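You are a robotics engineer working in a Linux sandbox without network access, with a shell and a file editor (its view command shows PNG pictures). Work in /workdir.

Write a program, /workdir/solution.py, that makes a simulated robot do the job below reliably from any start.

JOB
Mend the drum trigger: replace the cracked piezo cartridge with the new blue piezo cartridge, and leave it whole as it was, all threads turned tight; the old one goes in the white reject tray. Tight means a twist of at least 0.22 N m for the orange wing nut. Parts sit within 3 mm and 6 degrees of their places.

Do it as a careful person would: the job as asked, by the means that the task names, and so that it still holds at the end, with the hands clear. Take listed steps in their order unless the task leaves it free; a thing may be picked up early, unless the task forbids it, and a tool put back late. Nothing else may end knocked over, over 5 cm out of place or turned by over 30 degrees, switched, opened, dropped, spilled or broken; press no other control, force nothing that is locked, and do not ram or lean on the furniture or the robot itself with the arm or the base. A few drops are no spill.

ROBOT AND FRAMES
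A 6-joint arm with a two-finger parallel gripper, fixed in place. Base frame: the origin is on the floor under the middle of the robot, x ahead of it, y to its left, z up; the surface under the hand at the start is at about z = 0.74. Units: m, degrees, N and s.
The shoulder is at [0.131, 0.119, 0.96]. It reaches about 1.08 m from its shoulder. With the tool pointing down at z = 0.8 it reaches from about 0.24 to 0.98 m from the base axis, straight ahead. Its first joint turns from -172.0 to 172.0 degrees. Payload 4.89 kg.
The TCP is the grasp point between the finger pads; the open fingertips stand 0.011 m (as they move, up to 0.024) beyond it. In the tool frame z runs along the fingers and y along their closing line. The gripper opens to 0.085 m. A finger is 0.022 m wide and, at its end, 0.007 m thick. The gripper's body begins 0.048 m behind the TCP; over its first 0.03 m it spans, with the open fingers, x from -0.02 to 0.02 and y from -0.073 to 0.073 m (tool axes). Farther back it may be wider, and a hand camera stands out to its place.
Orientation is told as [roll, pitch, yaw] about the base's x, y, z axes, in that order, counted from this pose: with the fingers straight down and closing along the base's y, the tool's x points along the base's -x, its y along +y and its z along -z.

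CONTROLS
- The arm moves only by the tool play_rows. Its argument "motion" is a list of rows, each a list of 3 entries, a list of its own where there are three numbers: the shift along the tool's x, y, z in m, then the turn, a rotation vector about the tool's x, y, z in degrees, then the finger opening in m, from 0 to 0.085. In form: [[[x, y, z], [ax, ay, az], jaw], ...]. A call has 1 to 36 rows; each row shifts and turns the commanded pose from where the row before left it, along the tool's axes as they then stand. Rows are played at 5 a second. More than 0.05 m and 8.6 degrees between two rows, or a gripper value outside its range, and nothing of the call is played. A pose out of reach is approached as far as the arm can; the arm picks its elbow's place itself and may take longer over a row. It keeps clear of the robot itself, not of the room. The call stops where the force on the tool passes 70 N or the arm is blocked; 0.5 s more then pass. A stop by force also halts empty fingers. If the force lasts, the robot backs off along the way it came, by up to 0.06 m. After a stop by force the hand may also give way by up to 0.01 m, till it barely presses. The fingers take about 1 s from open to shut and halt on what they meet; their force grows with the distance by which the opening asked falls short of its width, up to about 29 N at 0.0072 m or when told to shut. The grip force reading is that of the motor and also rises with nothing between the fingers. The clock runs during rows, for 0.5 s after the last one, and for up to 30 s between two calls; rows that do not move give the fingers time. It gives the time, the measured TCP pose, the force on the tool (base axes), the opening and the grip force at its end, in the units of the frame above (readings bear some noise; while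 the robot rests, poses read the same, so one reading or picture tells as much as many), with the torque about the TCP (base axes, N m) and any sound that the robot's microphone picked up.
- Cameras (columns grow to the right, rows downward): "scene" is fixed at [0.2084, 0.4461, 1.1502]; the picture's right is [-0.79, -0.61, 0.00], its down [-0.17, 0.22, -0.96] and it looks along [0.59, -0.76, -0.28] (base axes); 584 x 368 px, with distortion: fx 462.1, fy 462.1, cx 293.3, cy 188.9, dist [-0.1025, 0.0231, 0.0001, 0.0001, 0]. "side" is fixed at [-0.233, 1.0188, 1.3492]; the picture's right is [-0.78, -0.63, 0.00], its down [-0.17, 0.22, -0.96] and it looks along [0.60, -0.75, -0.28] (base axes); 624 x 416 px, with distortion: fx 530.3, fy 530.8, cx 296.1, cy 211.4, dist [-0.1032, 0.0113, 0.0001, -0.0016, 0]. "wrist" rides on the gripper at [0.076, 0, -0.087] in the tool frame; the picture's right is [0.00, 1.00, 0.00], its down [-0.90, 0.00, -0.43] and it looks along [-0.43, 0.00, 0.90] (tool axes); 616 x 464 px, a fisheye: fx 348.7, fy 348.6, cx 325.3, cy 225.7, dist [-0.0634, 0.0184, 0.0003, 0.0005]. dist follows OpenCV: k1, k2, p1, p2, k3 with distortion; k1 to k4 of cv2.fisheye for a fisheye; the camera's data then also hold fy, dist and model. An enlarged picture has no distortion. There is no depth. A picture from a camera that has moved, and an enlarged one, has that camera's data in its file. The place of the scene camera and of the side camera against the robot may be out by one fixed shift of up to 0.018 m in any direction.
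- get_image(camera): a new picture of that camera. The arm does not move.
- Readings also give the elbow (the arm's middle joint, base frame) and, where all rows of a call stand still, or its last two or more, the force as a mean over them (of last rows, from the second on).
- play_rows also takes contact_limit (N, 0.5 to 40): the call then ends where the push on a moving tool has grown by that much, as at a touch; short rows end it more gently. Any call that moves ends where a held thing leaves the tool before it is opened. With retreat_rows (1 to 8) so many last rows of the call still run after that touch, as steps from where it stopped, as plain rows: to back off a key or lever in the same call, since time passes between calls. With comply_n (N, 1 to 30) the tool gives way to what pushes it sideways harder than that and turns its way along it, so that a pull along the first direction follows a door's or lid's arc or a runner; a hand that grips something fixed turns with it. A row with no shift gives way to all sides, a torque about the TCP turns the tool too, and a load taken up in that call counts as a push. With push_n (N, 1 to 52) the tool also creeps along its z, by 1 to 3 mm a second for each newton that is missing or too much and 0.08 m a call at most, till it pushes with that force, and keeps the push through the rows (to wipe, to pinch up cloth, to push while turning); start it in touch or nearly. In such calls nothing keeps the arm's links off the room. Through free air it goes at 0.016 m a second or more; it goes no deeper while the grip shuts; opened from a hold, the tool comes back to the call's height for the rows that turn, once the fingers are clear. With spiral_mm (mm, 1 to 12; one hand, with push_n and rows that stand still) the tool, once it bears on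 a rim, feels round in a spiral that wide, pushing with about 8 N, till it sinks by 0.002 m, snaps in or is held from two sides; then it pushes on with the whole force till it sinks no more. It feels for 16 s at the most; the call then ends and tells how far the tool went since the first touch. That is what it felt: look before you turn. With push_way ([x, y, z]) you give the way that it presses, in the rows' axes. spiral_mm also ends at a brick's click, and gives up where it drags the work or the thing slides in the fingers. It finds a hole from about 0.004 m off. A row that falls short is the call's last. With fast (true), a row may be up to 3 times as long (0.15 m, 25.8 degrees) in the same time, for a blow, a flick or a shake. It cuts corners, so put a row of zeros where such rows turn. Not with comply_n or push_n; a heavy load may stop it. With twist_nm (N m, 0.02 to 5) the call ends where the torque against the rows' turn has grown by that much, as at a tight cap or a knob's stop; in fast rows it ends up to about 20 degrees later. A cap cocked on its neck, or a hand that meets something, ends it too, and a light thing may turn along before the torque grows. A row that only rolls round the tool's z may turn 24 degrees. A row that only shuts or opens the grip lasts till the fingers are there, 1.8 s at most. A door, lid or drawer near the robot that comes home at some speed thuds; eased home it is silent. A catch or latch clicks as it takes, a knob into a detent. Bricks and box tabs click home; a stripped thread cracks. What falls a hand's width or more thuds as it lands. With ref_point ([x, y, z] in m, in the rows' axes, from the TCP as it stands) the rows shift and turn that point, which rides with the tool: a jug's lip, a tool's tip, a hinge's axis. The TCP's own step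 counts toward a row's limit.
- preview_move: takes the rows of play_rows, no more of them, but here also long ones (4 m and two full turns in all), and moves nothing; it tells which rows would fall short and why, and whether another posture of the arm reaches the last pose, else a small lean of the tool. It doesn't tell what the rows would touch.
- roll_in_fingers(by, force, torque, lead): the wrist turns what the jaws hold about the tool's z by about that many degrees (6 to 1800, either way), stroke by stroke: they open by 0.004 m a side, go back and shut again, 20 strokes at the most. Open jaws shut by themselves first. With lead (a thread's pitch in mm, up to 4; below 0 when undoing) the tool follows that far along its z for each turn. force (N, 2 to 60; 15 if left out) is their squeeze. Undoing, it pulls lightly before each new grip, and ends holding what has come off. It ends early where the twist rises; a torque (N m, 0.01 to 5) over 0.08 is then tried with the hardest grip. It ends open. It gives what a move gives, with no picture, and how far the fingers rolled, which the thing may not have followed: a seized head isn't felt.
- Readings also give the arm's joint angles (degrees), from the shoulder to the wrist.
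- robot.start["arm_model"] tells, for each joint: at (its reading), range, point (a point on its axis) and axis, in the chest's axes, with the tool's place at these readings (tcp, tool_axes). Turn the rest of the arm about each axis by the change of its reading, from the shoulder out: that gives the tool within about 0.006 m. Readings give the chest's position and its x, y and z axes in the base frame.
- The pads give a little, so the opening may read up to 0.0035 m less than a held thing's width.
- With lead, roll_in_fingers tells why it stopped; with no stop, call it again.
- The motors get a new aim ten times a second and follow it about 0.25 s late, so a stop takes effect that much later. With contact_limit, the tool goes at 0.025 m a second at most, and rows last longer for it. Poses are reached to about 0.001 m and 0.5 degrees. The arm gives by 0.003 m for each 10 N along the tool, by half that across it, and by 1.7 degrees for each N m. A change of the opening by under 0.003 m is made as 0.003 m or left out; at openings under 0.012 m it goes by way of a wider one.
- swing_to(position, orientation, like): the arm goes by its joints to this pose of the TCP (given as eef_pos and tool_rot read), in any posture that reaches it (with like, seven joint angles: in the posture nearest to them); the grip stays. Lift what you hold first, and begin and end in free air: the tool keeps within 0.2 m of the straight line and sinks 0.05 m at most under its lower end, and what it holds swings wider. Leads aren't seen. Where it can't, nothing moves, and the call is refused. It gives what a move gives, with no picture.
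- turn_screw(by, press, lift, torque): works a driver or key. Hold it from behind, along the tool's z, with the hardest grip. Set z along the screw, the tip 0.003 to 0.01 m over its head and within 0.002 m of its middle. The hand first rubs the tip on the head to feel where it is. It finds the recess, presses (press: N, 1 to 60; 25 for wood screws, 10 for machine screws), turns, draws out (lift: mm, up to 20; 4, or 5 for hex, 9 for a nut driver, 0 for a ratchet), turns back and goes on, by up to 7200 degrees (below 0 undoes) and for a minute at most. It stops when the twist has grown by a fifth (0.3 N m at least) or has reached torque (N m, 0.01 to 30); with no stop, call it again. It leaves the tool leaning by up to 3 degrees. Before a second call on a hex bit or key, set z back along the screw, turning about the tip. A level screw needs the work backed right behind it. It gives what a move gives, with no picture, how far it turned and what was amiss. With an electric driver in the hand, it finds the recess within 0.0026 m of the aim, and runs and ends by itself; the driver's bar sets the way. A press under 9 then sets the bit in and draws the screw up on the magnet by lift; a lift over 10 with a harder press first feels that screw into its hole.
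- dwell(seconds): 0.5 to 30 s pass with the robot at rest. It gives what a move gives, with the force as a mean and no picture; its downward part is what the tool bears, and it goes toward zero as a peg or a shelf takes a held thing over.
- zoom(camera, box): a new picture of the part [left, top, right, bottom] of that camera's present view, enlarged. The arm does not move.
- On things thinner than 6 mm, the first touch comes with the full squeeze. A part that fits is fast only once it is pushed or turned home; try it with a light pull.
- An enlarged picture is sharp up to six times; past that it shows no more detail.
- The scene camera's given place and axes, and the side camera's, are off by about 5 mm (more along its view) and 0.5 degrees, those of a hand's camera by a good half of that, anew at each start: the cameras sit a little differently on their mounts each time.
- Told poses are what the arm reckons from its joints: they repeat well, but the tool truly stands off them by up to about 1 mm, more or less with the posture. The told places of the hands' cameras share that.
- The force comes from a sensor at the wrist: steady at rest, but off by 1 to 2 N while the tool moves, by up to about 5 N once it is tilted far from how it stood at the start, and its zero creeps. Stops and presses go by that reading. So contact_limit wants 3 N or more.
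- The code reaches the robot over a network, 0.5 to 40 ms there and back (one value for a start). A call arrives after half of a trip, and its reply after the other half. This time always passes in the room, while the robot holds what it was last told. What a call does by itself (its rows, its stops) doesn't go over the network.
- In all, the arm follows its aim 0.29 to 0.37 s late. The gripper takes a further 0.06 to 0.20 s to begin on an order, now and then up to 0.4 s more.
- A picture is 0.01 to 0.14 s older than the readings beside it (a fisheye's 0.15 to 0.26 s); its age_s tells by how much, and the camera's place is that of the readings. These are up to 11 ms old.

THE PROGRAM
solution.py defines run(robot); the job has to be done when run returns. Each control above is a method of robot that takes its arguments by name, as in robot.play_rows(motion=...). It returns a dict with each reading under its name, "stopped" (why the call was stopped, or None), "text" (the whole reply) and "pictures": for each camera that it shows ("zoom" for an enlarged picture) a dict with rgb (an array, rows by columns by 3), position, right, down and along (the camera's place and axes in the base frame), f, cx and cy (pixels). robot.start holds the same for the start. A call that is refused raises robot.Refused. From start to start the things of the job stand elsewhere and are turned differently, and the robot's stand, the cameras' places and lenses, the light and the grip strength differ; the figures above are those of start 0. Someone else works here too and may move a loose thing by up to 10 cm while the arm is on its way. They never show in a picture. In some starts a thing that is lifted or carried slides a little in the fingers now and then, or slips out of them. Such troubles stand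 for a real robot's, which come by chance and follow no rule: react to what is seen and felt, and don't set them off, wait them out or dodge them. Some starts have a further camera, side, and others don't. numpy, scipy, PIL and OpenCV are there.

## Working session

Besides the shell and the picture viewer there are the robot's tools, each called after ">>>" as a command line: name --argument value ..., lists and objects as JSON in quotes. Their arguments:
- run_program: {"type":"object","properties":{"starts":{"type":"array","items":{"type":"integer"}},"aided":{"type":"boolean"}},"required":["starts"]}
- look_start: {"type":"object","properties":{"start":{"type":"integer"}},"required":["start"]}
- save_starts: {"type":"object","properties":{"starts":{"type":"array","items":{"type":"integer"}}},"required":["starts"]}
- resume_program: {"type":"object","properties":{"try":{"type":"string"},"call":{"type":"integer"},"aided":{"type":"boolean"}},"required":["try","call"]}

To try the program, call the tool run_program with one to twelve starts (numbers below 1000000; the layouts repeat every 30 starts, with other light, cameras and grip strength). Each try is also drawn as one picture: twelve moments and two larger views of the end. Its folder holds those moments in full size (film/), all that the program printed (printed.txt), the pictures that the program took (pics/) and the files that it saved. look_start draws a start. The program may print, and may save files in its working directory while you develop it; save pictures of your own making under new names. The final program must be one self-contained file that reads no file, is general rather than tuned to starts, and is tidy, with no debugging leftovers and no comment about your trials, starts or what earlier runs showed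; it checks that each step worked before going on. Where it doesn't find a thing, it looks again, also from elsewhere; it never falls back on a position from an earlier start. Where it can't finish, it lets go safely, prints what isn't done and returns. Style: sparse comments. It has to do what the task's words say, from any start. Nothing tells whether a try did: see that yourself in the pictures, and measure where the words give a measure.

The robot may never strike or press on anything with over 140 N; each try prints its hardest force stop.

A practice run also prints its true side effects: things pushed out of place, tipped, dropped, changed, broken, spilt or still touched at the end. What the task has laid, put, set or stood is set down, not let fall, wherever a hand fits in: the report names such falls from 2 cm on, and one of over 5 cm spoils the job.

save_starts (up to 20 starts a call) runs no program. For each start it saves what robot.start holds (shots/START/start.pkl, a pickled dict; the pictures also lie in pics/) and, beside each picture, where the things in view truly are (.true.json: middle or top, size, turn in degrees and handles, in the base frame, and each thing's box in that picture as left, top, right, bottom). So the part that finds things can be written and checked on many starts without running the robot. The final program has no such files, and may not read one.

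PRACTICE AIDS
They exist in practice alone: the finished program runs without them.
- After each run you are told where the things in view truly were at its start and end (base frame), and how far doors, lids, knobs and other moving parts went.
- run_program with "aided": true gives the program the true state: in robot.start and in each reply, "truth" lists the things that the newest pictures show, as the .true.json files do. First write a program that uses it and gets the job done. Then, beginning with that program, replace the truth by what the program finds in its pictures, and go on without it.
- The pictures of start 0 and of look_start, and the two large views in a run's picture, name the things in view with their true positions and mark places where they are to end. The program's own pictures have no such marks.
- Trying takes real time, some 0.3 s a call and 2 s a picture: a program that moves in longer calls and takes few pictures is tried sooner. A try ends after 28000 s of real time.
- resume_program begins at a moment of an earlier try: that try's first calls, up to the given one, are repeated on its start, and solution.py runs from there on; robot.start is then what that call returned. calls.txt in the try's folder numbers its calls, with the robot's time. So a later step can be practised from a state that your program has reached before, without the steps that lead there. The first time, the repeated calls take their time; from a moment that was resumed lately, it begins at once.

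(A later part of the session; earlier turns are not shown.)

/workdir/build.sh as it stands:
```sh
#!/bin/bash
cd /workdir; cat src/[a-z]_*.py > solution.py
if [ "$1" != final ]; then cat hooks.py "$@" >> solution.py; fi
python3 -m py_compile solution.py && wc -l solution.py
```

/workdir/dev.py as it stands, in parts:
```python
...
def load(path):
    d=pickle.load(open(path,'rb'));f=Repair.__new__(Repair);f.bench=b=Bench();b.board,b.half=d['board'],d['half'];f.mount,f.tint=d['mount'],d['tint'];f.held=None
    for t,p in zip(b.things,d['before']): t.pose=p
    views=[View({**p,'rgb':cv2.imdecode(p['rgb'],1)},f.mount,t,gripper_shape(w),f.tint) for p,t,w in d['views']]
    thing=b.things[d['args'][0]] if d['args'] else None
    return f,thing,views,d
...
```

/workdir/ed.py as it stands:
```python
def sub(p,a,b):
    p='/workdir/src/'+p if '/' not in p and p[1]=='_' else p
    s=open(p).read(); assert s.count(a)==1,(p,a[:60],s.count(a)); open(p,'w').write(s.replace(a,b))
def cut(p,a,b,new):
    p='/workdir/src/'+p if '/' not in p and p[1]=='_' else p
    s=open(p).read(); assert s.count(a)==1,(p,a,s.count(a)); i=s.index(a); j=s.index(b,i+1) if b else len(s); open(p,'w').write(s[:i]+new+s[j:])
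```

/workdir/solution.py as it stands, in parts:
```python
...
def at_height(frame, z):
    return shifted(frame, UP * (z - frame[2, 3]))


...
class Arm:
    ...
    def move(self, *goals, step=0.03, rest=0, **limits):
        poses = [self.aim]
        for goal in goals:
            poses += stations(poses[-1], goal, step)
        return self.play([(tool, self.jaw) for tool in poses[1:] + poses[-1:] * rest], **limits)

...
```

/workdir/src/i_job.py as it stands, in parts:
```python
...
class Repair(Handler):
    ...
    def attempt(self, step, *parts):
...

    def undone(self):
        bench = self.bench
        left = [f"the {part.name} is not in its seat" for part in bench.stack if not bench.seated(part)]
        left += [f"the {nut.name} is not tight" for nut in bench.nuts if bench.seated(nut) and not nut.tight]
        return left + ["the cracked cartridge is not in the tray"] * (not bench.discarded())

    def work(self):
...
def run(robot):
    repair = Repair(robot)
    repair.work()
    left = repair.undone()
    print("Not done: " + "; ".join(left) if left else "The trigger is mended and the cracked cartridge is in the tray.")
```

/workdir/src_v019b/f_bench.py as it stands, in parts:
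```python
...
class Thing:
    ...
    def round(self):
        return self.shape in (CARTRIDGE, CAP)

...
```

>>> run_program --starts '[33,34,41,44,61,62,65,70,74,77,1805,1812]'

```text
start 33: the program ran to its end; ended at 1162 s after 758 calls; force stops 0; side effects: none; picture: runs/021_start33/film.png
truly, at the start (base frame, m): blue piezo cartridge middle [0.551, -0.206, 0.757], turned 124.0 degrees; yellow cushion cap middle [0.715, -0.09, 0.784], turned -90.0 degrees; strike plate middle [0.715, -0.09, 0.798], turned -90.0 degrees; black rubber pad middle [0.715, -0.09, 0.809], turned -90.0 degrees; orange wing nut middle [0.715, -0.018, 0.825], turned -90.0 degrees; orange wing nut middle [0.715, -0.162, 0.825], turned -90.0 degrees; scrap top [0.745, -0.315, 0.753], turned -90.0 degrees; trigger base middle [0.715, -0.09, 0.791], turned -90.0 degrees; repair board middle [0.685, -0.09, 0.744], turned -90.0 degrees
truly, at the end (base frame, m): blue piezo cartridge middle [0.715, -0.09, 0.771], turned 123.0 degrees; yellow cushion cap middle [0.715, -0.091, 0.784], turned -91.0 degrees; strike plate middle [0.714, -0.091, 0.798], turned -90.0 degrees; black rubber pad middle [0.715, -0.09, 0.809], turned -91.0 degrees; orange wing nut middle [0.715, -0.018, 0.825], turned 3.0 degrees; orange wing nut middle [0.714, -0.162, 0.825], turned 12.0 degrees; cracked piezo cartridge middle [0.744, -0.316, 0.761], turned -90.0 degrees; scrap top [0.745, -0.315, 0.753], turned -90.0 degrees; trigger base middle [0.715, -0.09, 0.791], turned -90.0 degrees; repair board middle [0.685, -0.09, 0.744], turned -90.0 degrees; white reject tray middle [0.745, -0.315, 0.76], turned -90.0 degrees; trigger leaflet middle [1.031, -0.068, 0.873], turned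 -79.0 degrees; blue cloth middle [0.771, -0.121, 0.523], its own corners [[0.702, 0.06, 0.516], [0.864, 0.003, 0.516], [0.799, -0.289, 0.516], [0.661, -0.237, 0.518]], 49% lying open
truly, parts that move: brown carton left bottom flap turns from 90 (shut) to 0 (open) degrees: 0 at the start, 0 to 0 on the way, 0 at the end; brown carton front bottom flap turns from 90 (shut) to 0 (open) degrees: 0 at the start, 0 to 0 on the way, 0 at the end; brown carton left wall turns from 90 (shut) to 0 (open) degrees: 2 at the start, 2 to 2 on the way, 2 at the end; brown carton back bottom flap turns from 90 (shut) to 0 (open) degrees: 0 at the start, 0 to 0 on the way, 0 at the end
The first wing nut is tightened to 0.49 N m.
The second wing nut is tightened to 0.43 N m.
The trigger is mended and the cracked cartridge is in the tray.

start 34: the program ran to its end; ended at 1167 s after 761 calls; force stops 0; side effects: none; picture: runs/021_start34/film.png
truly, at the start (base frame, m): blue piezo cartridge middle [0.578, -0.035, 0.755], turned -137.0 degrees; yellow cushion cap middle [0.765, 0.06, 0.784], turned -90.0 degrees; strike plate middle [0.765, 0.06, 0.798], turned -90.0 degrees; black rubber pad middle [0.765, 0.06, 0.809], turned -90.0 degrees; orange wing nut middle [0.765, 0.132, 0.825], turned -90.0 degrees; orange wing nut middle [0.765, -0.012, 0.825], turned -90.0 degrees; cracked piezo cartridge middle [0.765, 0.06, 0.771], turned -90.0 degrees; scrap top [0.673, -0.184, 0.753], turned -18.0 degrees; white reject tray middle [0.673, -0.184, 0.76], turned -18.0 degrees
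truly, at the end (base frame, m): blue piezo cartridge middle [0.765, 0.059, 0.771], turned -52.0 degrees; yellow cushion cap middle [0.765, 0.059, 0.784], turned -90.0 degrees; strike plate middle [0.765, 0.06, 0.798], turned -90.0 degrees; black rubber pad middle [0.765, 0.06, 0.809], turned -90.0 degrees; orange wing nut middle [0.765, 0.132, 0.825], turned 8.0 degrees; orange wing nut middle [0.765, -0.012, 0.825], turned 5.0 degrees; cracked piezo cartridge middle [0.674, -0.185, 0.761], turned -107.0 degrees; scrap top [0.674, -0.184, 0.753], turned -19.0 degrees; trigger base middle [0.765, 0.06, 0.791], turned -90.0 degrees; repair board middle [0.736, 0.06, 0.744], turned -90.0 degrees; white reject tray middle [0.674, -0.184, 0.76], turned -19.0 degrees; trigger leaflet middle [1.104, 0.032, 0.873], turned -98.0 degrees
truly, parts that move: brown carton left bottom flap turns from 90 (shut) to 0 (open) degrees: 0 at the start, 0 to 0 on the way, 0 at the end; brown carton back bottom flap turns from 90 (shut) to 0 (open) degrees: 0 at the start, 0 to 0 on the way, 0 at the end
The first wing nut is tightened to 0.46 N m.
The second wing nut is tightened to 0.49 N m.
The trigger is mended and the cracked cartridge is in the tray.

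start 41: the program ran to its end; ended at 1204 s after 773 calls; force stops 0; side effects: none; picture: runs/021_start41/film.png
truly, at the start (base frame, m): blue piezo cartridge middle [0.583, -0.28, 0.757], turned -50.0 degrees; yellow cushion cap middle [0.665, -0.04, 0.784], turned -90.0 degrees; strike plate middle [0.665, -0.04, 0.798], turned -90.0 degrees; black rubber pad middle [0.665, -0.04, 0.809], turned -90.0 degrees; orange wing nut middle [0.665, 0.032, 0.825], turned -90.0 degrees; orange wing nut middle [0.666, -0.112, 0.825], turned -90.0 degrees; cracked piezo cartridge middle [0.665, -0.04, 0.771], turned -90.0 degrees; scrap top [0.695, -0.265, 0.753], turned -90.0 degrees; white reject tray middle [0.695, -0.265, 0.76], turned -90.0 degrees
truly, at the end (base frame, m): blue piezo cartridge middle [0.665, -0.04, 0.771], turned -54.0 degrees; yellow cushion cap middle [0.665, -0.04, 0.784], turned -103.0 degrees; strike plate middle [0.665, -0.04, 0.798], turned -90.0 degrees; black rubber pad middle [0.665, -0.04, 0.809], turned -90.0 degrees; orange wing nut middle [0.665, 0.033, 0.825], turned -5.0 degrees; orange wing nut middle [0.664, -0.111, 0.825], turned 3.0 degrees; cracked piezo cartridge middle [0.696, -0.266, 0.761], turned -89.0 degrees; scrap top [0.696, -0.265, 0.753], turned -90.0 degrees; trigger base middle [0.665, -0.039, 0.791], turned -90.0 degrees; repair board middle [0.636, -0.04, 0.744], turned -90.0 degrees; white reject tray middle [0.696, -0.265, 0.76], turned -90.0 degrees; trigger leaflet middle [1.006, -0.013, 0.873], turned -85.0 degrees
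truly, parts that move: brown carton left bottom flap turns from 90 (shut) to 0 (open) degrees: 0 at the start, 0 to 0 on the way, 0 at the end; brown carton back bottom flap turns from 90 (shut) to 0 (open) degrees: 0 at the start, 0 to 0 on the way, 0 at the end
The first wing nut is tightened to 0.43 N m.
The second wing nut is tightened to 0.44 N m.
The trigger is mended and the cracked cartridge is in the tray.

start 44: the program ran to its end; ended at 1157 s after 757 calls; force stops 0; side effects: none; picture: runs/021_start44/film.png
truly, at the start (base frame, m): blue piezo cartridge middle [0.549, -0.167, 0.757], turned 122.0 degrees; yellow cushion cap middle [0.715, -0.04, 0.784], turned -90.0 degrees; strike plate middle [0.715, -0.04, 0.798], turned -90.0 degrees; black rubber pad middle [0.715, -0.04, 0.809], turned -90.0 degrees; orange wing nut middle [0.715, 0.032, 0.825], turned -90.0 degrees; orange wing nut middle [0.715, -0.112, 0.825], turned -90.0 degrees; cracked piezo cartridge middle [0.715, -0.04, 0.771], turned -90.0 degrees; scrap top [0.745, -0.265, 0.753], turned -90.0 degrees
truly, at the end (base frame, m): blue piezo cartridge middle [0.715, -0.039, 0.771], turned 122.0 degrees; yellow cushion cap middle [0.715, -0.038, 0.784], turned -91.0 degrees; strike plate middle [0.715, -0.039, 0.798], turned -91.0 degrees; black rubber pad middle [0.714, -0.038, 0.809], turned -91.0 degrees; orange wing nut middle [0.715, 0.034, 0.825], turned 3.0 degrees; orange wing nut middle [0.713, -0.11, 0.825], turned 9.0 degrees; cracked piezo cartridge middle [0.745, -0.265, 0.761], turned -90.0 degrees; scrap top [0.745, -0.264, 0.753], turned -90.0 degrees; trigger base middle [0.714, -0.038, 0.791], turned -91.0 degrees; repair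 board middle [0.685, -0.039, 0.744], turned -90.0 degrees; white reject tray middle [0.745, -0.264, 0.76], turned -90.0 degrees; trigger leaflet middle [1.025, -0.031, 0.873], turned -77.0 degrees; blue cloth middle [0.771, -0.071, 0.523], its own corners [[0.702, 0.11, 0.516], [0.864, 0.053, 0.516], [0.799, -0.239, 0.516], [0.661, -0.187, 0.518]], 49% lying open; nine-volt battery middle [0.698, 0.23, 0.548], turned -93.0 degrees
truly, parts that move: brown carton back bottom flap turns from 90 (shut) to 0 (open) degrees: 0 at the start, 0 to 0 on the way, 0 at the end
The first wing nut is tightened to 0.40 N m.
The second wing nut is tightened to 0.45 N m.
The trigger is mended and the cracked cartridge is in the tray.

start 61: the program ran to its end; ended at 1218 s after 784 calls; force stops 0; side effects: none; picture: runs/021_start61/film.png
truly, at the start (base frame, m): blue piezo cartridge middle [0.503, -0.277, 0.757], turned -51.0 degrees; yellow cushion cap middle [0.615, -0.04, 0.784], turned -90.0 degrees; strike plate middle [0.615, -0.04, 0.798], turned -90.0 degrees; black rubber pad middle [0.615, -0.04, 0.809], turned -90.0 degrees; orange wing nut middle [0.615, 0.032, 0.825], turned -90.0 degrees; orange wing nut middle [0.615, -0.112, 0.825], turned -90.0 degrees; cracked piezo cartridge middle [0.615, -0.04, 0.771], turned -90.0 degrees; scrap top [0.645, -0.265, 0.753], turned -90.0 degrees; trigger base middle [0.615, -0.04, 0.791], turned -90.0 degrees; repair board middle [0.585, -0.04, 0.744], turned -90.0 degrees; white reject tray middle [0.645, -0.265, 0.76], turned -90.0 degrees
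truly, at the end (base frame, m): blue piezo cartridge middle [0.615, -0.038, 0.771], turned -55.0 degrees; yellow cushion cap middle [0.615, -0.039, 0.784], turned -94.0 degrees; strike plate middle [0.614, -0.038, 0.798], turned -91.0 degrees; black rubber pad middle [0.615, -0.037, 0.809], turned -91.0 degrees; orange wing nut middle [0.616, 0.034, 0.825], turned -9.0 degrees; orange wing nut middle [0.613, -0.11, 0.825], turned -9.0 degrees; cracked piezo cartridge middle [0.646, -0.265, 0.761], turned -90.0 degrees; scrap top [0.646, -0.264, 0.753], turned -90.0 degrees; trigger base middle [0.615, -0.038, 0.791], turned -91.0 degrees; repair board middle [0.586, -0.039, 0.744], turned -90.0 degrees; white reject tray middle [0.646, -0.264, 0.76], turned -90.0 degrees; trigger leaflet middle [0.952, -0.026, 0.873], turned -98.0 degrees
truly, parts that move: brown carton back bottom flap turns from 90 (shut) to 0 (open) degrees: 0 at the start, 0 to 0 on the way, 0 at the end
The first wing nut is tightened to 0.43 N m.
The second wing nut is tightened to 0.58 N m.
The trigger is mended and the cracked cartridge is in the tray.

start 62: the program ran to its end; ended at 1176 s after 764 calls; force stops 0; side effects: none; picture: runs/021_start62/film.png
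truly, at the start (base frame, m): blue piezo cartridge middle [0.579, -0.187, 0.755], turned 54.0 degrees; yellow cushion cap middle [0.765, 0.01, 0.784], turned -90.0 degrees; strike plate middle [0.765, 0.01, 0.798], turned -90.0 degrees; black rubber pad middle [0.765, 0.01, 0.809], turned -90.0 degrees; orange wing nut middle [0.764, 0.082, 0.825], turned -90.0 degrees; orange wing nut middle [0.766, -0.062, 0.825], turned -90.0 degrees; cracked piezo cartridge middle [0.765, 0.01, 0.771], turned -90.0 degrees; scrap top [0.795, -0.215, 0.753], turned -90.0 degrees; repair board middle [0.735, 0.01, 0.744], turned -90.0 degrees; white reject tray middle [0.795, -0.215, 0.76], turned -90.0 degrees
truly, at the end (base frame, m): blue piezo cartridge middle [0.763, 0.012, 0.771], turned 141.0 degrees; yellow cushion cap middle [0.763, 0.011, 0.784], turned -90.0 degrees; strike plate middle [0.762, 0.011, 0.798], turned -90.0 degrees; black rubber pad middle [0.763, 0.012, 0.809], turned -90.0 degrees; orange wing nut middle [0.763, 0.083, 0.825], turned 2.0 degrees; orange wing nut middle [0.762, -0.061, 0.825], turned 4.0 degrees; cracked piezo cartridge middle [0.795, -0.216, 0.761], turned -89.0 degrees; scrap top [0.795, -0.214, 0.753], turned -90.0 degrees; trigger base middle [0.762, 0.011, 0.791], turned -90.0 degrees; repair board middle [0.735, 0.011, 0.744], turned -90.0 degrees; white reject tray middle [0.795, -0.214, 0.76], turned -90.0 degrees; trigger leaflet middle [1.067, -0.003, 0.873], turned -96.0 degrees
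truly, parts that move: brown carton left bottom flap turns from 90 (shut) to 0 (open) degrees: 0 at the start, 0 to 0 on the way, 0 at the end; brown carton back bottom flap turns from 90 (shut) to 0 (open) degrees: 0 at the start, 0 to 0 on the way, 0 at the end
The first wing nut is tightened to 0.47 N m.
The second wing nut is tightened to 0.53 N m.
The trigger is mended and the cracked cartridge is in the tray.

start 65: the program ran to its end; ended at 1169 s after 771 calls; force stops 0; side effects: none; picture: runs/021_start65/film.png
truly, at the start (base frame, m): blue piezo cartridge middle [0.58, -0.274, 0.756], turned -117.0 degrees; yellow cushion cap middle [0.765, -0.09, 0.784], turned -90.0 degrees; strike plate middle [0.765, -0.09, 0.798], turned -90.0 degrees; black rubber pad middle [0.765, -0.09, 0.809], turned -90.0 degrees; orange wing nut middle [0.765, -0.018, 0.825], turned -90.0 degrees; orange wing nut middle [0.766, -0.162, 0.825], turned -90.0 degrees; cracked piezo cartridge middle [0.765, -0.09, 0.771], turned -90.0 degrees; scrap top [0.795, -0.315, 0.753], turned -90.0 degrees
truly, at the end (base frame, m): blue piezo cartridge middle [0.764, -0.09, 0.771], turned -34.0 degrees; yellow cushion cap middle [0.765, -0.09, 0.784], turned -90.0 degrees; strike plate middle [0.764, -0.09, 0.798], turned -90.0 degrees; black rubber pad middle [0.764, -0.089, 0.809], turned -91.0 degrees; orange wing nut middle [0.764, -0.018, 0.825], turned 8.0 degrees; orange wing nut middle [0.764, -0.162, 0.825], turned 4.0 degrees; cracked piezo cartridge middle [0.796, -0.315, 0.761], turned -90.0 degrees; scrap top [0.795, -0.315, 0.753], turned -90.0 degrees; trigger base middle [0.764, -0.09, 0.791], turned -90.0 degrees; repair board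 middle [0.735, -0.09, 0.744], turned -90.0 degrees; white reject tray middle [0.795, -0.315, 0.76], turned -90.0 degrees; trigger leaflet middle [1.077, -0.103, 0.873], turned -106.0 degrees; blue cloth middle [0.821, -0.121, 0.523], its own corners [[0.752, 0.061, 0.516], [0.914, 0.003, 0.516], [0.849, -0.289, 0.516], [0.711, -0.237, 0.518]], 49% lying open; nine-volt battery middle [0.748, 0.18, 0.548], turned -93.0 degrees
The first wing nut is tightened to 0.46 N m.
The second wing nut is tightened to 0.43 N m.
The trigger is mended and the cracked cartridge is in the tray.

start 70: the program ran to its end; ended at 1153 s after 760 calls; force stops 0; side effects: none; picture: runs/021_start70/film.png
truly, at the start (base frame, m): blue piezo cartridge middle [0.573, -0.166, 0.757], turned 174.0 degrees; yellow cushion cap middle [0.665, 0.06, 0.784], turned -90.0 degrees; strike plate middle [0.665, 0.06, 0.798], turned -90.0 degrees; black rubber pad middle [0.665, 0.06, 0.809], turned -90.0 degrees; orange wing nut middle [0.664, 0.132, 0.825], turned -90.0 degrees; orange wing nut middle [0.665, -0.012, 0.825], turned -90.0 degrees; cracked piezo cartridge middle [0.665, 0.06, 0.771], turned -90.0 degrees; scrap top [0.695, -0.165, 0.753], turned -90.0 degrees; trigger base middle [0.665, 0.06, 0.791], turned -90.0 degrees; repair board middle [0.635, 0.06, 0.744], turned -90.0 degrees
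truly, at the end (base frame, m): blue piezo cartridge middle [0.664, 0.06, 0.771], turned 172.0 degrees; yellow cushion cap middle [0.663, 0.059, 0.784], turned -92.0 degrees; strike plate middle [0.664, 0.06, 0.798], turned -91.0 degrees; black rubber pad middle [0.664, 0.061, 0.809], turned -91.0 degrees; orange wing nut middle [0.665, 0.133, 0.825], turned -4.0 degrees; orange wing nut middle [0.662, -0.011, 0.825], turned 3.0 degrees; cracked piezo cartridge middle [0.695, -0.166, 0.761], turned -90.0 degrees; scrap top [0.695, -0.165, 0.753], turned -90.0 degrees; trigger base middle [0.664, 0.061, 0.791], turned -91.0 degrees; repair board middle [0.635, 0.06, 0.744], turned -90.0 degrees; white reject tray middle [0.695, -0.165, 0.76], turned -90.0 degrees; trigger leaflet middle [0.98, 0.055, 0.873], turned -98.0 degrees; blue cloth middle [0.721, 0.029, 0.523], its own corners [[0.652, 0.21, 0.516], [0.814, 0.153, 0.516], [0.749, -0.139, 0.516], [0.611, -0.087, 0.518]], 49% lying open; nine-volt battery middle [0.648, 0.33, 0.548], turned -93.0 degrees
truly, parts that move: brown carton back bottom flap turns from 90 (shut) to 0 (open) degrees: 0 at the start, 0 to 0 on the way, 0 at the end
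The first wing nut is tightened to 0.45 N m.
The second wing nut is tightened to 0.55 N m.
The trigger is mended and the cracked cartridge is in the tray.

start 74: the program ran to its end; ended at 1221 s after 758 calls; force stops 0; side effects: none; picture: runs/021_start74/film.png
truly, at the start (base frame, m): blue piezo cartridge middle [0.549, -0.167, 0.757], turned 122.0 degrees; yellow cushion cap middle [0.715, -0.04, 0.784], turned -90.0 degrees; strike plate middle [0.715, -0.04, 0.798], turned -90.0 degrees; black rubber pad middle [0.715, -0.04, 0.809], turned -90.0 degrees; orange wing nut middle [0.715, 0.032, 0.825], turned -90.0 degrees; orange wing nut middle [0.716, -0.112, 0.825], turned -90.0 degrees; cracked piezo cartridge middle [0.715, -0.04, 0.771], turned -90.0 degrees; scrap top [0.745, -0.265, 0.753], turned -90.0 degrees; trigger base middle [0.715, -0.04, 0.791], turned -90.0 degrees; repair board middle [0.685, -0.04, 0.744], turned -90.0 degrees; white reject tray middle [0.745, -0.265, 0.76], turned -90.0 degrees
truly, at the end (base frame, m): blue piezo cartridge middle [0.713, -0.038, 0.771], turned 121.0 degrees; yellow cushion cap middle [0.714, -0.038, 0.784], turned -76.0 degrees; strike plate middle [0.713, -0.038, 0.798], turned -90.0 degrees; black rubber pad middle [0.713, -0.037, 0.809], turned -91.0 degrees; orange wing nut middle [0.713, 0.034, 0.825], turned 6.0 degrees; orange wing nut middle [0.713, -0.11, 0.825], turned 3.0 degrees; cracked piezo cartridge middle [0.745, -0.265, 0.761], turned -90.0 degrees; scrap top [0.745, -0.264, 0.753], turned -90.0 degrees; trigger base middle [0.713, -0.038, 0.791], turned -90.0 degrees; repair board middle [0.685, -0.039, 0.744], turned -90.0 degrees; white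 reject tray middle [0.745, -0.264, 0.76], turned -90.0 degrees; trigger leaflet middle [1.025, -0.03, 0.873], turned -77.0 degrees; blue cloth middle [0.771, -0.071, 0.523], its own corners [[0.702, 0.11, 0.516], [0.864, 0.053, 0.516], [0.799, -0.239, 0.516], [0.661, -0.187, 0.518]], 49% lying open; nine-volt battery middle [0.698, 0.23, 0.548], turned -93.0 degrees
truly, parts that move: brown carton back bottom flap turns from 90 (shut) to 0 (open) degrees: 0 at the start, 0 to 0 on the way, 0 at the end
The first wing nut is tightened to 0.44 N m.
The second wing nut is tightened to 0.51 N m.
The trigger is mended and the cracked cartridge is in the tray.

start 77: the program ran to its end; ended at 1156 s after 755 calls; force stops 0; side effects: none; picture: runs/021_start77/film.png
truly, at the start (base frame, m): blue piezo cartridge middle [0.669, -0.302, 0.757], turned 119.0 degrees; yellow cushion cap middle [0.815, -0.09, 0.784], turned -90.0 degrees; strike plate middle [0.815, -0.09, 0.798], turned -90.0 degrees; black rubber pad middle [0.815, -0.09, 0.809], turned -90.0 degrees; orange wing nut middle [0.815, -0.018, 0.825], turned -90.0 degrees; orange wing nut middle [0.816, -0.162, 0.825], turned -90.0 degrees; cracked piezo cartridge middle [0.815, -0.09, 0.771], turned -90.0 degrees; scrap top [0.845, -0.315, 0.753], turned -90.0 degrees
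truly, at the end (base frame, m): blue piezo cartridge middle [0.814, -0.09, 0.771], turned 120.0 degrees; yellow cushion cap middle [0.815, -0.09, 0.784], turned -91.0 degrees; strike plate middle [0.814, -0.088, 0.798], turned -90.0 degrees; black rubber pad middle [0.814, -0.089, 0.809], turned -90.0 degrees; orange wing nut middle [0.814, -0.017, 0.825], turned 16.0 degrees; orange wing nut middle [0.814, -0.161, 0.825], turned 16.0 degrees; cracked piezo cartridge middle [0.845, -0.316, 0.761], turned -90.0 degrees; scrap top [0.845, -0.315, 0.753], turned -90.0 degrees; trigger base middle [0.814, -0.089, 0.791], turned -90.0 degrees; repair board middle [0.785, -0.09, 0.744], turned -90.0 degrees; white reject tray middle [0.845, -0.315, 0.76], turned -90.0 degrees; trigger leaflet middle [1.163, -0.068, 0.873], turned -100.0 degrees
truly, parts that move: brown carton back bottom flap turns from 90 (shut) to 0 (open) degrees: 0 at the start, 0 to 0 on the way, 0 at the end
The first wing nut is tightened to 0.45 N m.
The second wing nut is tightened to 0.43 N m.
The trigger is mended and the cracked cartridge is in the tray.

start 1805: the program ran to its end; ended at 951 s after 585 calls; force stops 0; side effects: none; picture: runs/021_start1805/film.png
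truly, at the start (base frame, m): blue piezo cartridge middle [0.58, -0.274, 0.756], turned -117.0 degrees; yellow cushion cap middle [0.765, -0.09, 0.784], turned -90.0 degrees; strike plate middle [0.765, -0.09, 0.798], turned -90.0 degrees; black rubber pad middle [0.765, -0.09, 0.809], turned -90.0 degrees; orange wing nut middle [0.765, -0.018, 0.825], turned -90.0 degrees; orange wing nut middle [0.766, -0.162, 0.825], turned -90.0 degrees; cracked piezo cartridge middle [0.765, -0.09, 0.771], turned -90.0 degrees; scrap top [0.795, -0.315, 0.753], turned -90.0 degrees
truly, at the end (base frame, m): blue piezo cartridge middle [0.763, -0.09, 0.771], turned -95.0 degrees; yellow cushion cap middle [0.763, -0.09, 0.784], turned -123.0 degrees; strike plate middle [0.764, -0.089, 0.798], turned -90.0 degrees; black rubber pad middle [0.764, -0.089, 0.809], turned -90.0 degrees; orange wing nut middle [0.763, -0.018, 0.831], turned 91.0 degrees; orange wing nut middle [0.763, -0.162, 0.831], turned 90.0 degrees; cracked piezo cartridge middle [0.796, -0.315, 0.761], turned -90.0 degrees; scrap top [0.795, -0.314, 0.753], turned -90.0 degrees; trigger base middle [0.763, -0.09, 0.791], turned -90.0 degrees; repair board middle [0.735, -0.089, 0.744], turned -90.0 degrees; white reject tray middle [0.795, -0.314, 0.76], turned -90.0 degrees; trigger leaflet middle [1.077, -0.103, 0.873], turned -106.0 degrees; blue cloth middle [0.821, -0.121, 0.523], its own corners [[0.752, 0.061, 0.516], [0.914, 0.003, 0.516], [0.849, -0.289, 0.516], [0.711, -0.237, 0.518]], 49% lying open; nine-volt battery middle [0.748, 0.18, 0.548], turned -93.0 degrees
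truly, parts that move: brown carton back bottom flap turns from 90 (shut) to 0 (open) degrees: 0 at the start, 0 to 0 on the way, 0 at the end
Setback in remove cushion cap - staged
Setback in install new cartridge - staged
The trigger is mended and the cracked cartridge is in the tray.

start 1812: the program ran to its end; ended at 885 s after 556 calls; force stops 0; side effects: none; picture: runs/021_start1812/film.png
truly, at the start (base frame, m): blue piezo cartridge middle [0.667, -0.279, 0.757], turned -94.0 degrees; strike plate middle [0.815, -0.04, 0.798], turned -90.0 degrees; black rubber pad middle [0.815, -0.04, 0.809], turned -90.0 degrees; orange wing nut middle [0.815, 0.032, 0.825], turned -90.0 degrees; orange wing nut middle [0.815, -0.112, 0.825], turned -90.0 degrees; scrap top [0.845, -0.265, 0.753], turned -90.0 degrees
truly, at the end (base frame, m): blue piezo cartridge middle [0.816, -0.041, 0.771], turned -98.0 degrees; strike plate middle [0.816, -0.041, 0.798], turned -89.0 degrees; black rubber pad middle [0.816, -0.04, 0.809], turned -89.0 degrees; orange wing nut middle [0.815, 0.032, 0.831], turned 90.0 degrees; orange wing nut middle [0.817, -0.112, 0.831], turned 90.0 degrees; cracked piezo cartridge middle [0.844, -0.265, 0.761], turned -90.0 degrees; scrap top [0.845, -0.265, 0.753], turned -90.0 degrees; trigger base middle [0.816, -0.04, 0.791], turned -89.0 degrees; repair board middle [0.785, -0.04, 0.744], turned -90.0 degrees; white reject tray middle [0.845, -0.265, 0.76], turned -90.0 degrees; trigger leaflet middle [1.112, -0.063, 0.873], turned -103.0 degrees
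Setback in remove cushion cap - staged
Setback in install new cartridge - staged
Setback in install strike plate - the strike plate is not where it was
The trigger is mended and the cracked cartridge is in the tray.
```

View /workdir/runs/021_start62/film.png

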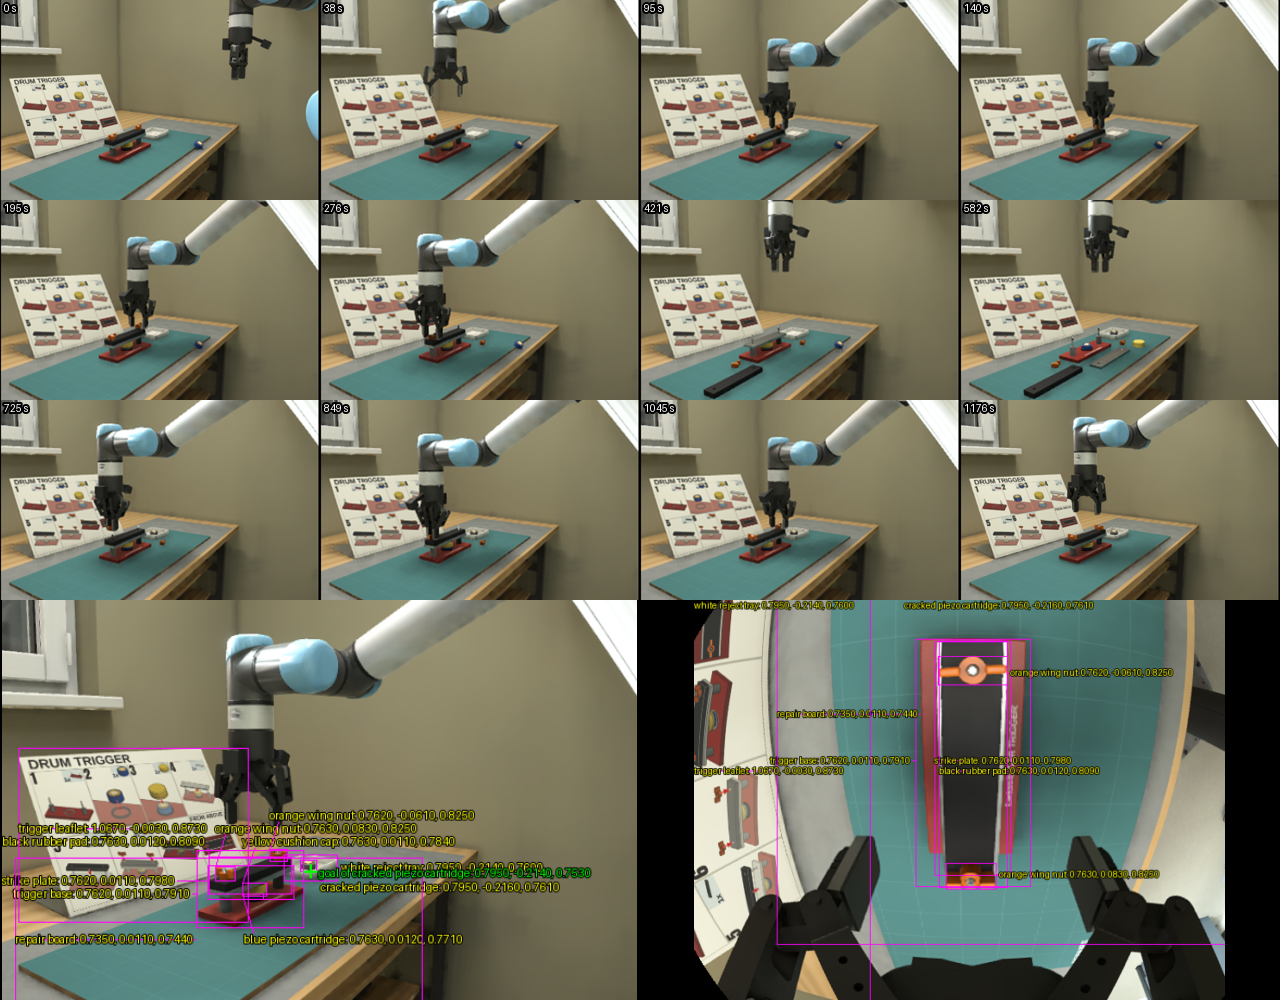

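```bash
cd /workdir && grep -E 'confirm base|remove|install|tighten|calibrate' runs/021_start62/log.txt | cut -c1-130; head -32 runs/021_start62/nut.txt | cut -c1-150
```

```text
   41|  46  > calibrate =  #2 [764.1 10.8 748.5] t0.0 y90.5 [ 0.03 -0.08 -0.14  0.69  1.49 -5.33]
   72|  76   > confirm base = True #5 sup 0.83 1.0 [764.3 10.6 748.5] t0.0 y90.5
   72|  78  remove second
  235| 229   > confirm base = True #11 sup 0.83 1.0 [763.8 10.7 748.5] t0.0 y90.2
  235| 230  remove first
  391| 374   > confirm base = True #17 sup 0.91 1.0 [762.8 10.7 748.5] t0.0 y90.6
  391| 376  remove pad
  427| 408   > confirm base = True #23 sup 0.92 1.0 [763.1 11.3 748.5] t0.0 y90.7
  427| 409  remove plate
  462| 438   > confirm base = True #29 sup 0.83 1.0 [762.7 11.1 748.5] t0.0 y90.6
  462| 440  remove cap
  498| 468   > confirm base = True #35 sup 0.91 1.0 [762.9 10.9 748.5] t0.1 y90.6
  498| 469  remove cracked
  533| 499   > confirm base = True #42 sup 0.82 1.0 [763.3 11.2 748.5] t0.0 y90.7
  533| 499  install new
  557| 517    > confirm base = True #46 sup 0.84 1.0 [763.1 10.8 748.5] t0.1 y90.6
  587| 544   > confirm base = True #49 sup 0.85 1.0 [762.3 11.2 748.5] t0.1 y90.6
  587| 546  install cap
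  604| 566    > confirm base = True #54 sup 0.80 1.0 [762.5 11.1 748.6] t0.1 y90.6
  620| 581   > confirm base = True #57 sup 0.88 1.0 [762.6 11.3 748.6] t0.1 y90.6
  620| 583  install plate
  634| 598    > confirm base = True #62 sup 0.84 1.0 [762.7 11.0 748.6] t0.1 y90.6
  663| 625   > confirm base = True #65 sup 0.95 1.0 [762.4 11.1 748.6] t0.1 y90.6
  663| 626  install pad
  679| 642    > confirm base = True #70 sup 0.59 1.0 [763.0 11.4 748.6] t0.1 y90.6
  701| 662   > confirm base = True #73 sup 0.87 1.0 [762.6 11.4 748.6] t0.1 y90.7
  701| 664  install first
  725| 683    > confirm base = True #78 sup 1.00 1.0 [762.6 11.3 748.6] t0.1 y90.6
  745| 701   > confirm base = True #81 sup 1.00 1.0 [762.3 11.3 748.6] t0.1 y90.8
  745| 702  tighten first
  929| 891   > confirm base = True #85 sup 0.83 1.0 [762.1 11.5 748.6] t0.1 y90.6
  945| 905   > confirm base = True #87 sup 0.83 1.0 [761.8 11.6 748.6] t0.1 y90.6
  945| 906  install second
  968| 923    > confirm base = True #92 sup 0.91 0.99 [761.6 11.6 748.6] t0.1 y90.6
  985| 936   > confirm base = True #95 sup 1.00 1.0 [761.7 11.3 748.6] t0.1 y90.5
  985| 937  tighten second
 1159|1111   > confirm base = True #99 sup 0.83 1.0 [761.3 11.8 748.6] t0.1 y89.8
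 1176|1125   > confirm base = True #101 sup 0.84 1.0 [761.3 11.6 748.6] t0.1 y89.7
102 second 180 F0 [2.9, 0.2, 0.2] F [4.2, -4.1, 1.0] T -0.02 miss [-0.  -1.7 -0.4] w 0.0158 False
114 second 180 F0 [1.8, -0.5, 1.6] F [2.9, -3.5, 0.4] T -0.04 miss [-0.  -1.  -0.4] w 0.0158 False
123 second 180 F0 [3.0, 0.6, 0.7] F [0.0, -3.4, 0.6] T -0.02 miss [-0.  -1.7 -0.3] w 0.0158 False
131 second 180 F0 [0.8, -0.2, 0.5] F [-1.6, -3.6, 0.2] T -0.03 miss [-0.1 -1.7 -1.1] w 0.0158 False
140 second 180 F0 [1.1, 0.1, 0.8] F [-0.5, -3.6, 0.1] T -0.02 miss [-0.2 -1.5 -1.3] w 0.0158 False
148 second 180 F0 [0.7, -0.4, 0.7] F [-1.1, -3.7, 1.3] T -0.03 miss [-0.2 -1.4 -0.9] w 0.0158 False
156 second 180 F0 [1.6, 0.3, 0.4] F [-0.2, -4.1, 0.3] T -0.01 miss [-0.2 -1.8 -0.7] w 0.0158 False
165 second 180 F0 [0.5, 0.2, 0.5] F [-0.8, -3.4, 0.5] T -0.01 miss [-0.4 -1.3 -0.8] w 0.0158 False
173 second 180 F0 [-1.0, -0.6, 0.8] F [-0.4, -3.7, 0.6] T -0.02 miss [-0.4 -1.5 -1. ] w 0.0158 False
182 second 180 F0 [1.5, 0.0, 1.1] F [-0.8, -3.5, 0.5] T -0.04 miss [-0.2 -1.4 -0.3] w 0.0158 False
190 second 180 F0 [0.5, -0.2, 0.8] F [-0.9, -3.4, 0.9] T -0.02 miss [-0.1 -1.3 -0.4] w 0.0158 False
202 second 180 F0 [-0.6, 0.0, 0.2] F [-0.2, -3.6, 0.2] T -0.01 miss [-0.2 -1.3 -0.4] w 0.0158 False
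213 second 180 F0 [0.6, -0.3, 0.2] F [1.9, -1.8, 0.9] T 0.0 miss [-0.7 -0.7 -0.6] w 0.0158 False
260 first 180 F0 [2.2, 0.1, 0.8] F [1.3, -2.0, 0.9] T -0.01 miss [ 0.5 -0.9 -0.3] w 0.0158 False
271 first 180 F0 [2.7, -0.5, 0.8] F [2.6, -1.6, 0.2] T -0.04 miss [ 0.4 -0.7  0.2] w 0.0158 False
280 first 180 F0 [2.3, -0.4, 0.3] F [2.5, -2.5, 0.3] T -0.03 miss [ 0.1 -0.7 -0.2] w 0.0158 False
288 first 180 F0 [2.3, 0.6, 0.7] F [3.7, -2.7, 0.3] T 0.0 miss [-0.  -0.7  0.1] w 0.0158 False
297 first 180 F0 [1.6, -0.2, 0.9] F [3.0, -2.1, 0.0] T -0.02 miss [-0.3 -0.9 -0.3] w 0.0158 False
305 first 180 F0 [0.0, 0.1, 0.8] F [1.7, -2.7, 0.4] T -0.03 miss [-0.1 -0.6 -0.1] w 0.0158 False
314 first 180 F0 [0.9, 0.3, 0.4] F [1.9, -2.5, 0.2] T -0.03 miss [-0.3 -0.8  0.2] w 0.0158 False
322 first 180 F0 [0.2, 0.4, 0.5] F [2.0, -2.1, 0.5] T -0.03 miss [-0.2 -0.7  0.1] w 0.0158 False
330 first 180 F0 [-1.2, 0.5, 0.5] F [2.2, -2.0, 0.1] T -0.02 miss [-0.3 -0.5  0.2] w 0.0158 False
338 first 180 F0 [0.8, 0.6, 0.8] F [2.0, -2.7, 0.1] T -0.05 miss [-0.2 -0.6 -0.3] w 0.0158 False
346 first 180 F0 [1.1, 0.6, 0.4] F [2.3, -1.4, -0.1] T -0.03 miss [-0.4 -0.7  0.1] w 0.0158 False
358 first 180 F0 [-0.9, 0.2, -0.2] F [0.1, 0.3, 0.1] T -0.03 miss [-0.4 -0.4 -0.3] w 0.0158 False
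369 first 180 F0 [0.3, -0.1, 0.4] F [0.0, 0.6, 0.0] T 0.0 miss [-0.3 -0.2 -0.7] w 0.0158 False
772 first -180 F0 [2.9, 1.9, 2.5] F [1.3, -2.2, 2.7] T 0.05 miss [ 0.5 -1.5  1.1] w 0.0158 False
781 first -180 F0 [1.9, -1.5, 3.0] F [1.7, -1.8, 2.9] T 0.05 miss [ 0.3 -0.6  1.3] w 0.0158 False
789 first -180 F0 [1.9, 1.0, 0.8] F [2.5, -2.0, 0.8] T 0.04 miss [ 0.4 -1.1  0.1] w 0.0158 False
798 first -180 F0 [1.3, 0.1, 1.0] F [0.6, -2.0, 1.2] T 0.03 miss [ 0.1 -0.7 -0. ] w 0.0158 False
806 first -180 F0 [1.5, 1.0, 0.8] F [2.7, -2.0, 0.5] T 0.05 miss [ 0.2 -0.9  0.1] w 0.0158 False
814 first -180 F0 [-0.1, 0.9, 0.8] F [-1.0, -2.8, 0.5] T 0.03 miss [-0.  -1.2 -0. ] w 0.0158 False
```

```bash
cd /workdir && python3 - <<'E'
import glob,pickle,numpy as np
for p in sorted(glob.glob('shots/*/start.pkl'),key=lambda p:int(p.split('/')[1])):
    s=pickle.load(open(p,'rb'));w=s['pictures']['wrist']
    print(p.split('/')[1],w.get('model'),w['rgb'].shape,round(w['f']),w.get('dist'),s['eef_pos'],s['tool_rot'],list(s['pictures']))
E
for r in runs/021_*; do grep -h 'calibrate' $r/log.txt | cut -c1-120; done
```

```text
0 fisheye (464, 616, 3) 349 [-0.0634  0.0184  0.0003  0.0005] [0.6013, -0.1659, 1.1168] [0.0, 0.0, 0.1] ['scene', 'wrist', 'side']
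1 fisheye (464, 616, 3) 349 [-0.0634  0.0184  0.0003  0.0005] [0.4457, -0.3731, 1.0922] [0.0, -0.1, 0.0] ['scene', 'wrist', 'side']
2 fisheye (464, 616, 3) 349 [-0.0634  0.0184  0.0003  0.0005] [0.5606, -0.0112, 1.0548] [0.0, 0.0, 0.0] ['scene', 'wrist', 'side']
3 fisheye (464, 616, 3) 349 [-0.0634  0.0184  0.0003  0.0005] [0.5611, 0.2382, 1.0369] [0.0, 0.0, 0.0] ['scene', 'wrist', 'side']
4 fisheye (464, 616, 3) 349 [-0.0634  0.0184  0.0003  0.0005] [0.6025, 0.1461, 1.1028] [0.0, -0.1, 0.0] ['scene', 'wrist', 'side']
5 fisheye (464, 616, 3) 349 [-0.0634  0.0184  0.0003  0.0005] [0.3662, -0.4926, 1.0258] [0.0, 0.0, 0.0] ['scene', 'wrist', 'side']
6 fisheye (464, 616, 3) 349 [-0.0634  0.0184  0.0003  0.0005] [0.5526, -0.0952, 1.106] [0.0, 0.0, 0.1] ['scene', 'wrist', 'side']
7 fisheye (464, 616, 3) 349 [-0.0634  0.0184  0.0003  0.0005] [0.4603, -0.3197, 1.0965] [0.0, 0.0, 0.0] ['scene', 'wrist', 'side']
8 fisheye (464, 616, 3) 349 [-0.0634  0.0184  0.0003  0.0005] [0.5291, 0.0382, 1.1132] [0.0, 0.0, 0.0] ['scene', 'wrist', 'side']
9 fisheye (464, 616, 3) 349 [-0.0634  0.0184  0.0003  0.0005] [0.5289, 0.1386, 1.0646] [0.0, 0.0, 0.0] ['scene', 'wrist', 'side']
10 fisheye (464, 616, 3) 349 [-0.0634  0.0184  0.0003  0.0005] [0.3414, 0.2889, 1.0672] [0.0, 0.0, 0.0] ['scene', 'wrist', 'side']
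11 fisheye (464, 616, 3) 349 [-0.0634  0.0184  0.0003  0.0005] [0.4461, 0.2538, 1.0572] [0.0, 0.0, 0.0] ['scene', 'wrist', 'side']
12 fisheye (464, 616, 3) 349 [-0.0634  0.0184  0.0003  0.0005] [0.5597, 0.0313, 1.0167] [0.0, 0.0, 0.0] ['scene', 'wrist', 'side']
13 fisheye (464, 616, 3) 349 [-0.0634  0.0184  0.0003  0.0005] [0.6077, -0.1861, 1.1118] [0.0, 0.0, 0.1] ['scene', 'wrist', 'side']
14 fisheye (464, 616, 3) 349 [-0.0634  0.0184  0.0003  0.0005] [0.5072, -0.1052, 1.0312] [0.0, 0.1, 0.0] ['scene', 'wrist', 'side']
15 fisheye (464, 616, 3) 349 [-0.0634  0.0184  0.0003  0.0005] [0.4204, 0.2479, 1.0556] [0.0, 0.0, 0.0] ['scene', 'wrist', 'side']
16 fisheye (464, 616, 3) 349 [-0.0634  0.0184  0.0003  0.0005] [0.4744, 0.2714, 1.1105] [0.0, -0.1, 0.0] ['scene', 'wrist', 'side']
17 fisheye (464, 616, 3) 349 [-0.0634  0.0184  0.0003  0.0005] [0.4594, -0.2221, 1.0354] [-0.2, 0.0, 0.1] ['scene', 'wrist', 'side']
18 fisheye (464, 616, 3) 349 [-0.0634  0.0184  0.0003  0.0005] [0.3958, 0.2192, 1.0997] [0.0, -0.1, 0.0] ['scene', 'wrist', 'side']
19 fisheye (464, 616, 3) 349 [-0.0634  0.0184  0.0003  0.0005] [0.5562, 0.0662, 1.1164] [-0.1, 0.0, 0.1] ['scene', 'wrist', 'side']
   44|  45  > calibrate =  #2 [765.0 -89.7 748.9] t0.1 y90.4 [ 0.26 -0.33 -0.15 -1.75  1.08 -0.82]
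   43|  46  > calibrate =  #2 [814.0 -39.9 749.4] t0.1 y90.5 [ 0.32  0.16  0.11 -0.29  0.25 -4.99]
   39|  42  > calibrate =  #2 [715.2 -90.3 749.1] t0.1 y90.4 [-0.13  0.06  0.17  1.01  1.86 -2.77]
   44|  47  > calibrate =  #2 [765.0 59.0 748.7] t0.1 y90.6 [ 0.1   0.06 -0.05  1.21  3.54 -0.06]
   45|  44  > calibrate =  #2 [666.1 -40.1 749.3] t0.1 y90.6 [-0.22  0.43  0.2   2.04 -0.64 -4.94]
   41|  42  > calibrate =  #2 [715.0 -39.6 748.9] t0.1 y90.5 [-0.02  0.01 -0.03  1.09  1.72  3.16]
   41|  43  > calibrate =  #2 [614.7 -39.6 748.8] t0.1 y90.5 [-0.14 -0.16 -0.08  2.75  1.49 -7.99]
   41|  46  > calibrate =  #2 [764.1 10.8 748.5] t0.0 y90.5 [ 0.03 -0.08 -0.14  0.69  1.49 -5.33]
   44|  47  > calibrate =  #2 [764.9 -90.2 749.2] t0.1 y90.4 [ 0.02 -0.28 -0.15  0.95  0.9  -1.56]
   39|  44  > calibrate =  #2 [664.6 60.0 748.9] t0.1 y90.5 [ 0.03  0.14  0.06 -0.65  2.36  0.57]
   40|  44  > calibrate =  #2 [715.0 -39.4 748.8] t0.0 y90.1 [0.16 0.22 0.11 1.16 0.36 1.94]
   44|  46  > calibrate =  #2 [815.8 -90.2 749.5] t0.1 y90.7 [ 0.01  0.08  0.02  1.07 -0.05  0.8 ]
```

```bash
cd /workdir && python3 - <<'E'
from ed import *
sub('i_job.py','''    def undone(self):''','''    def withdraw(self):
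        aim = self.arm.aim
        self.arm.move(at_height(aim, max(aim[2, 3], self.bench.z + 0.25)), rest=2)

    def undone(self):''')
sub('i_job.py','''    repair.work()
''','''    repair.work()
    repair.attempt(repair.withdraw)
''')
E
./build.sh final && python3 lint.py; tail -12 solution.py; grep -n 'open(\|pickle\|truth\|import os' solution.py; cp solution.py final_v1.py
```

```text
1702 solution.py
undefined [] attrs []
unused [] []
            if step is None:
                return
            tries[step] += 1
            self.attempt(*step)


def run(robot):
    repair = Repair(robot)
    repair.work()
    repair.attempt(repair.withdraw)
    left = repair.undone()
    print("Not done: " + "; ".join(left) if left else "The trigger is mended and the cracked cartridge is in the tray.")
```

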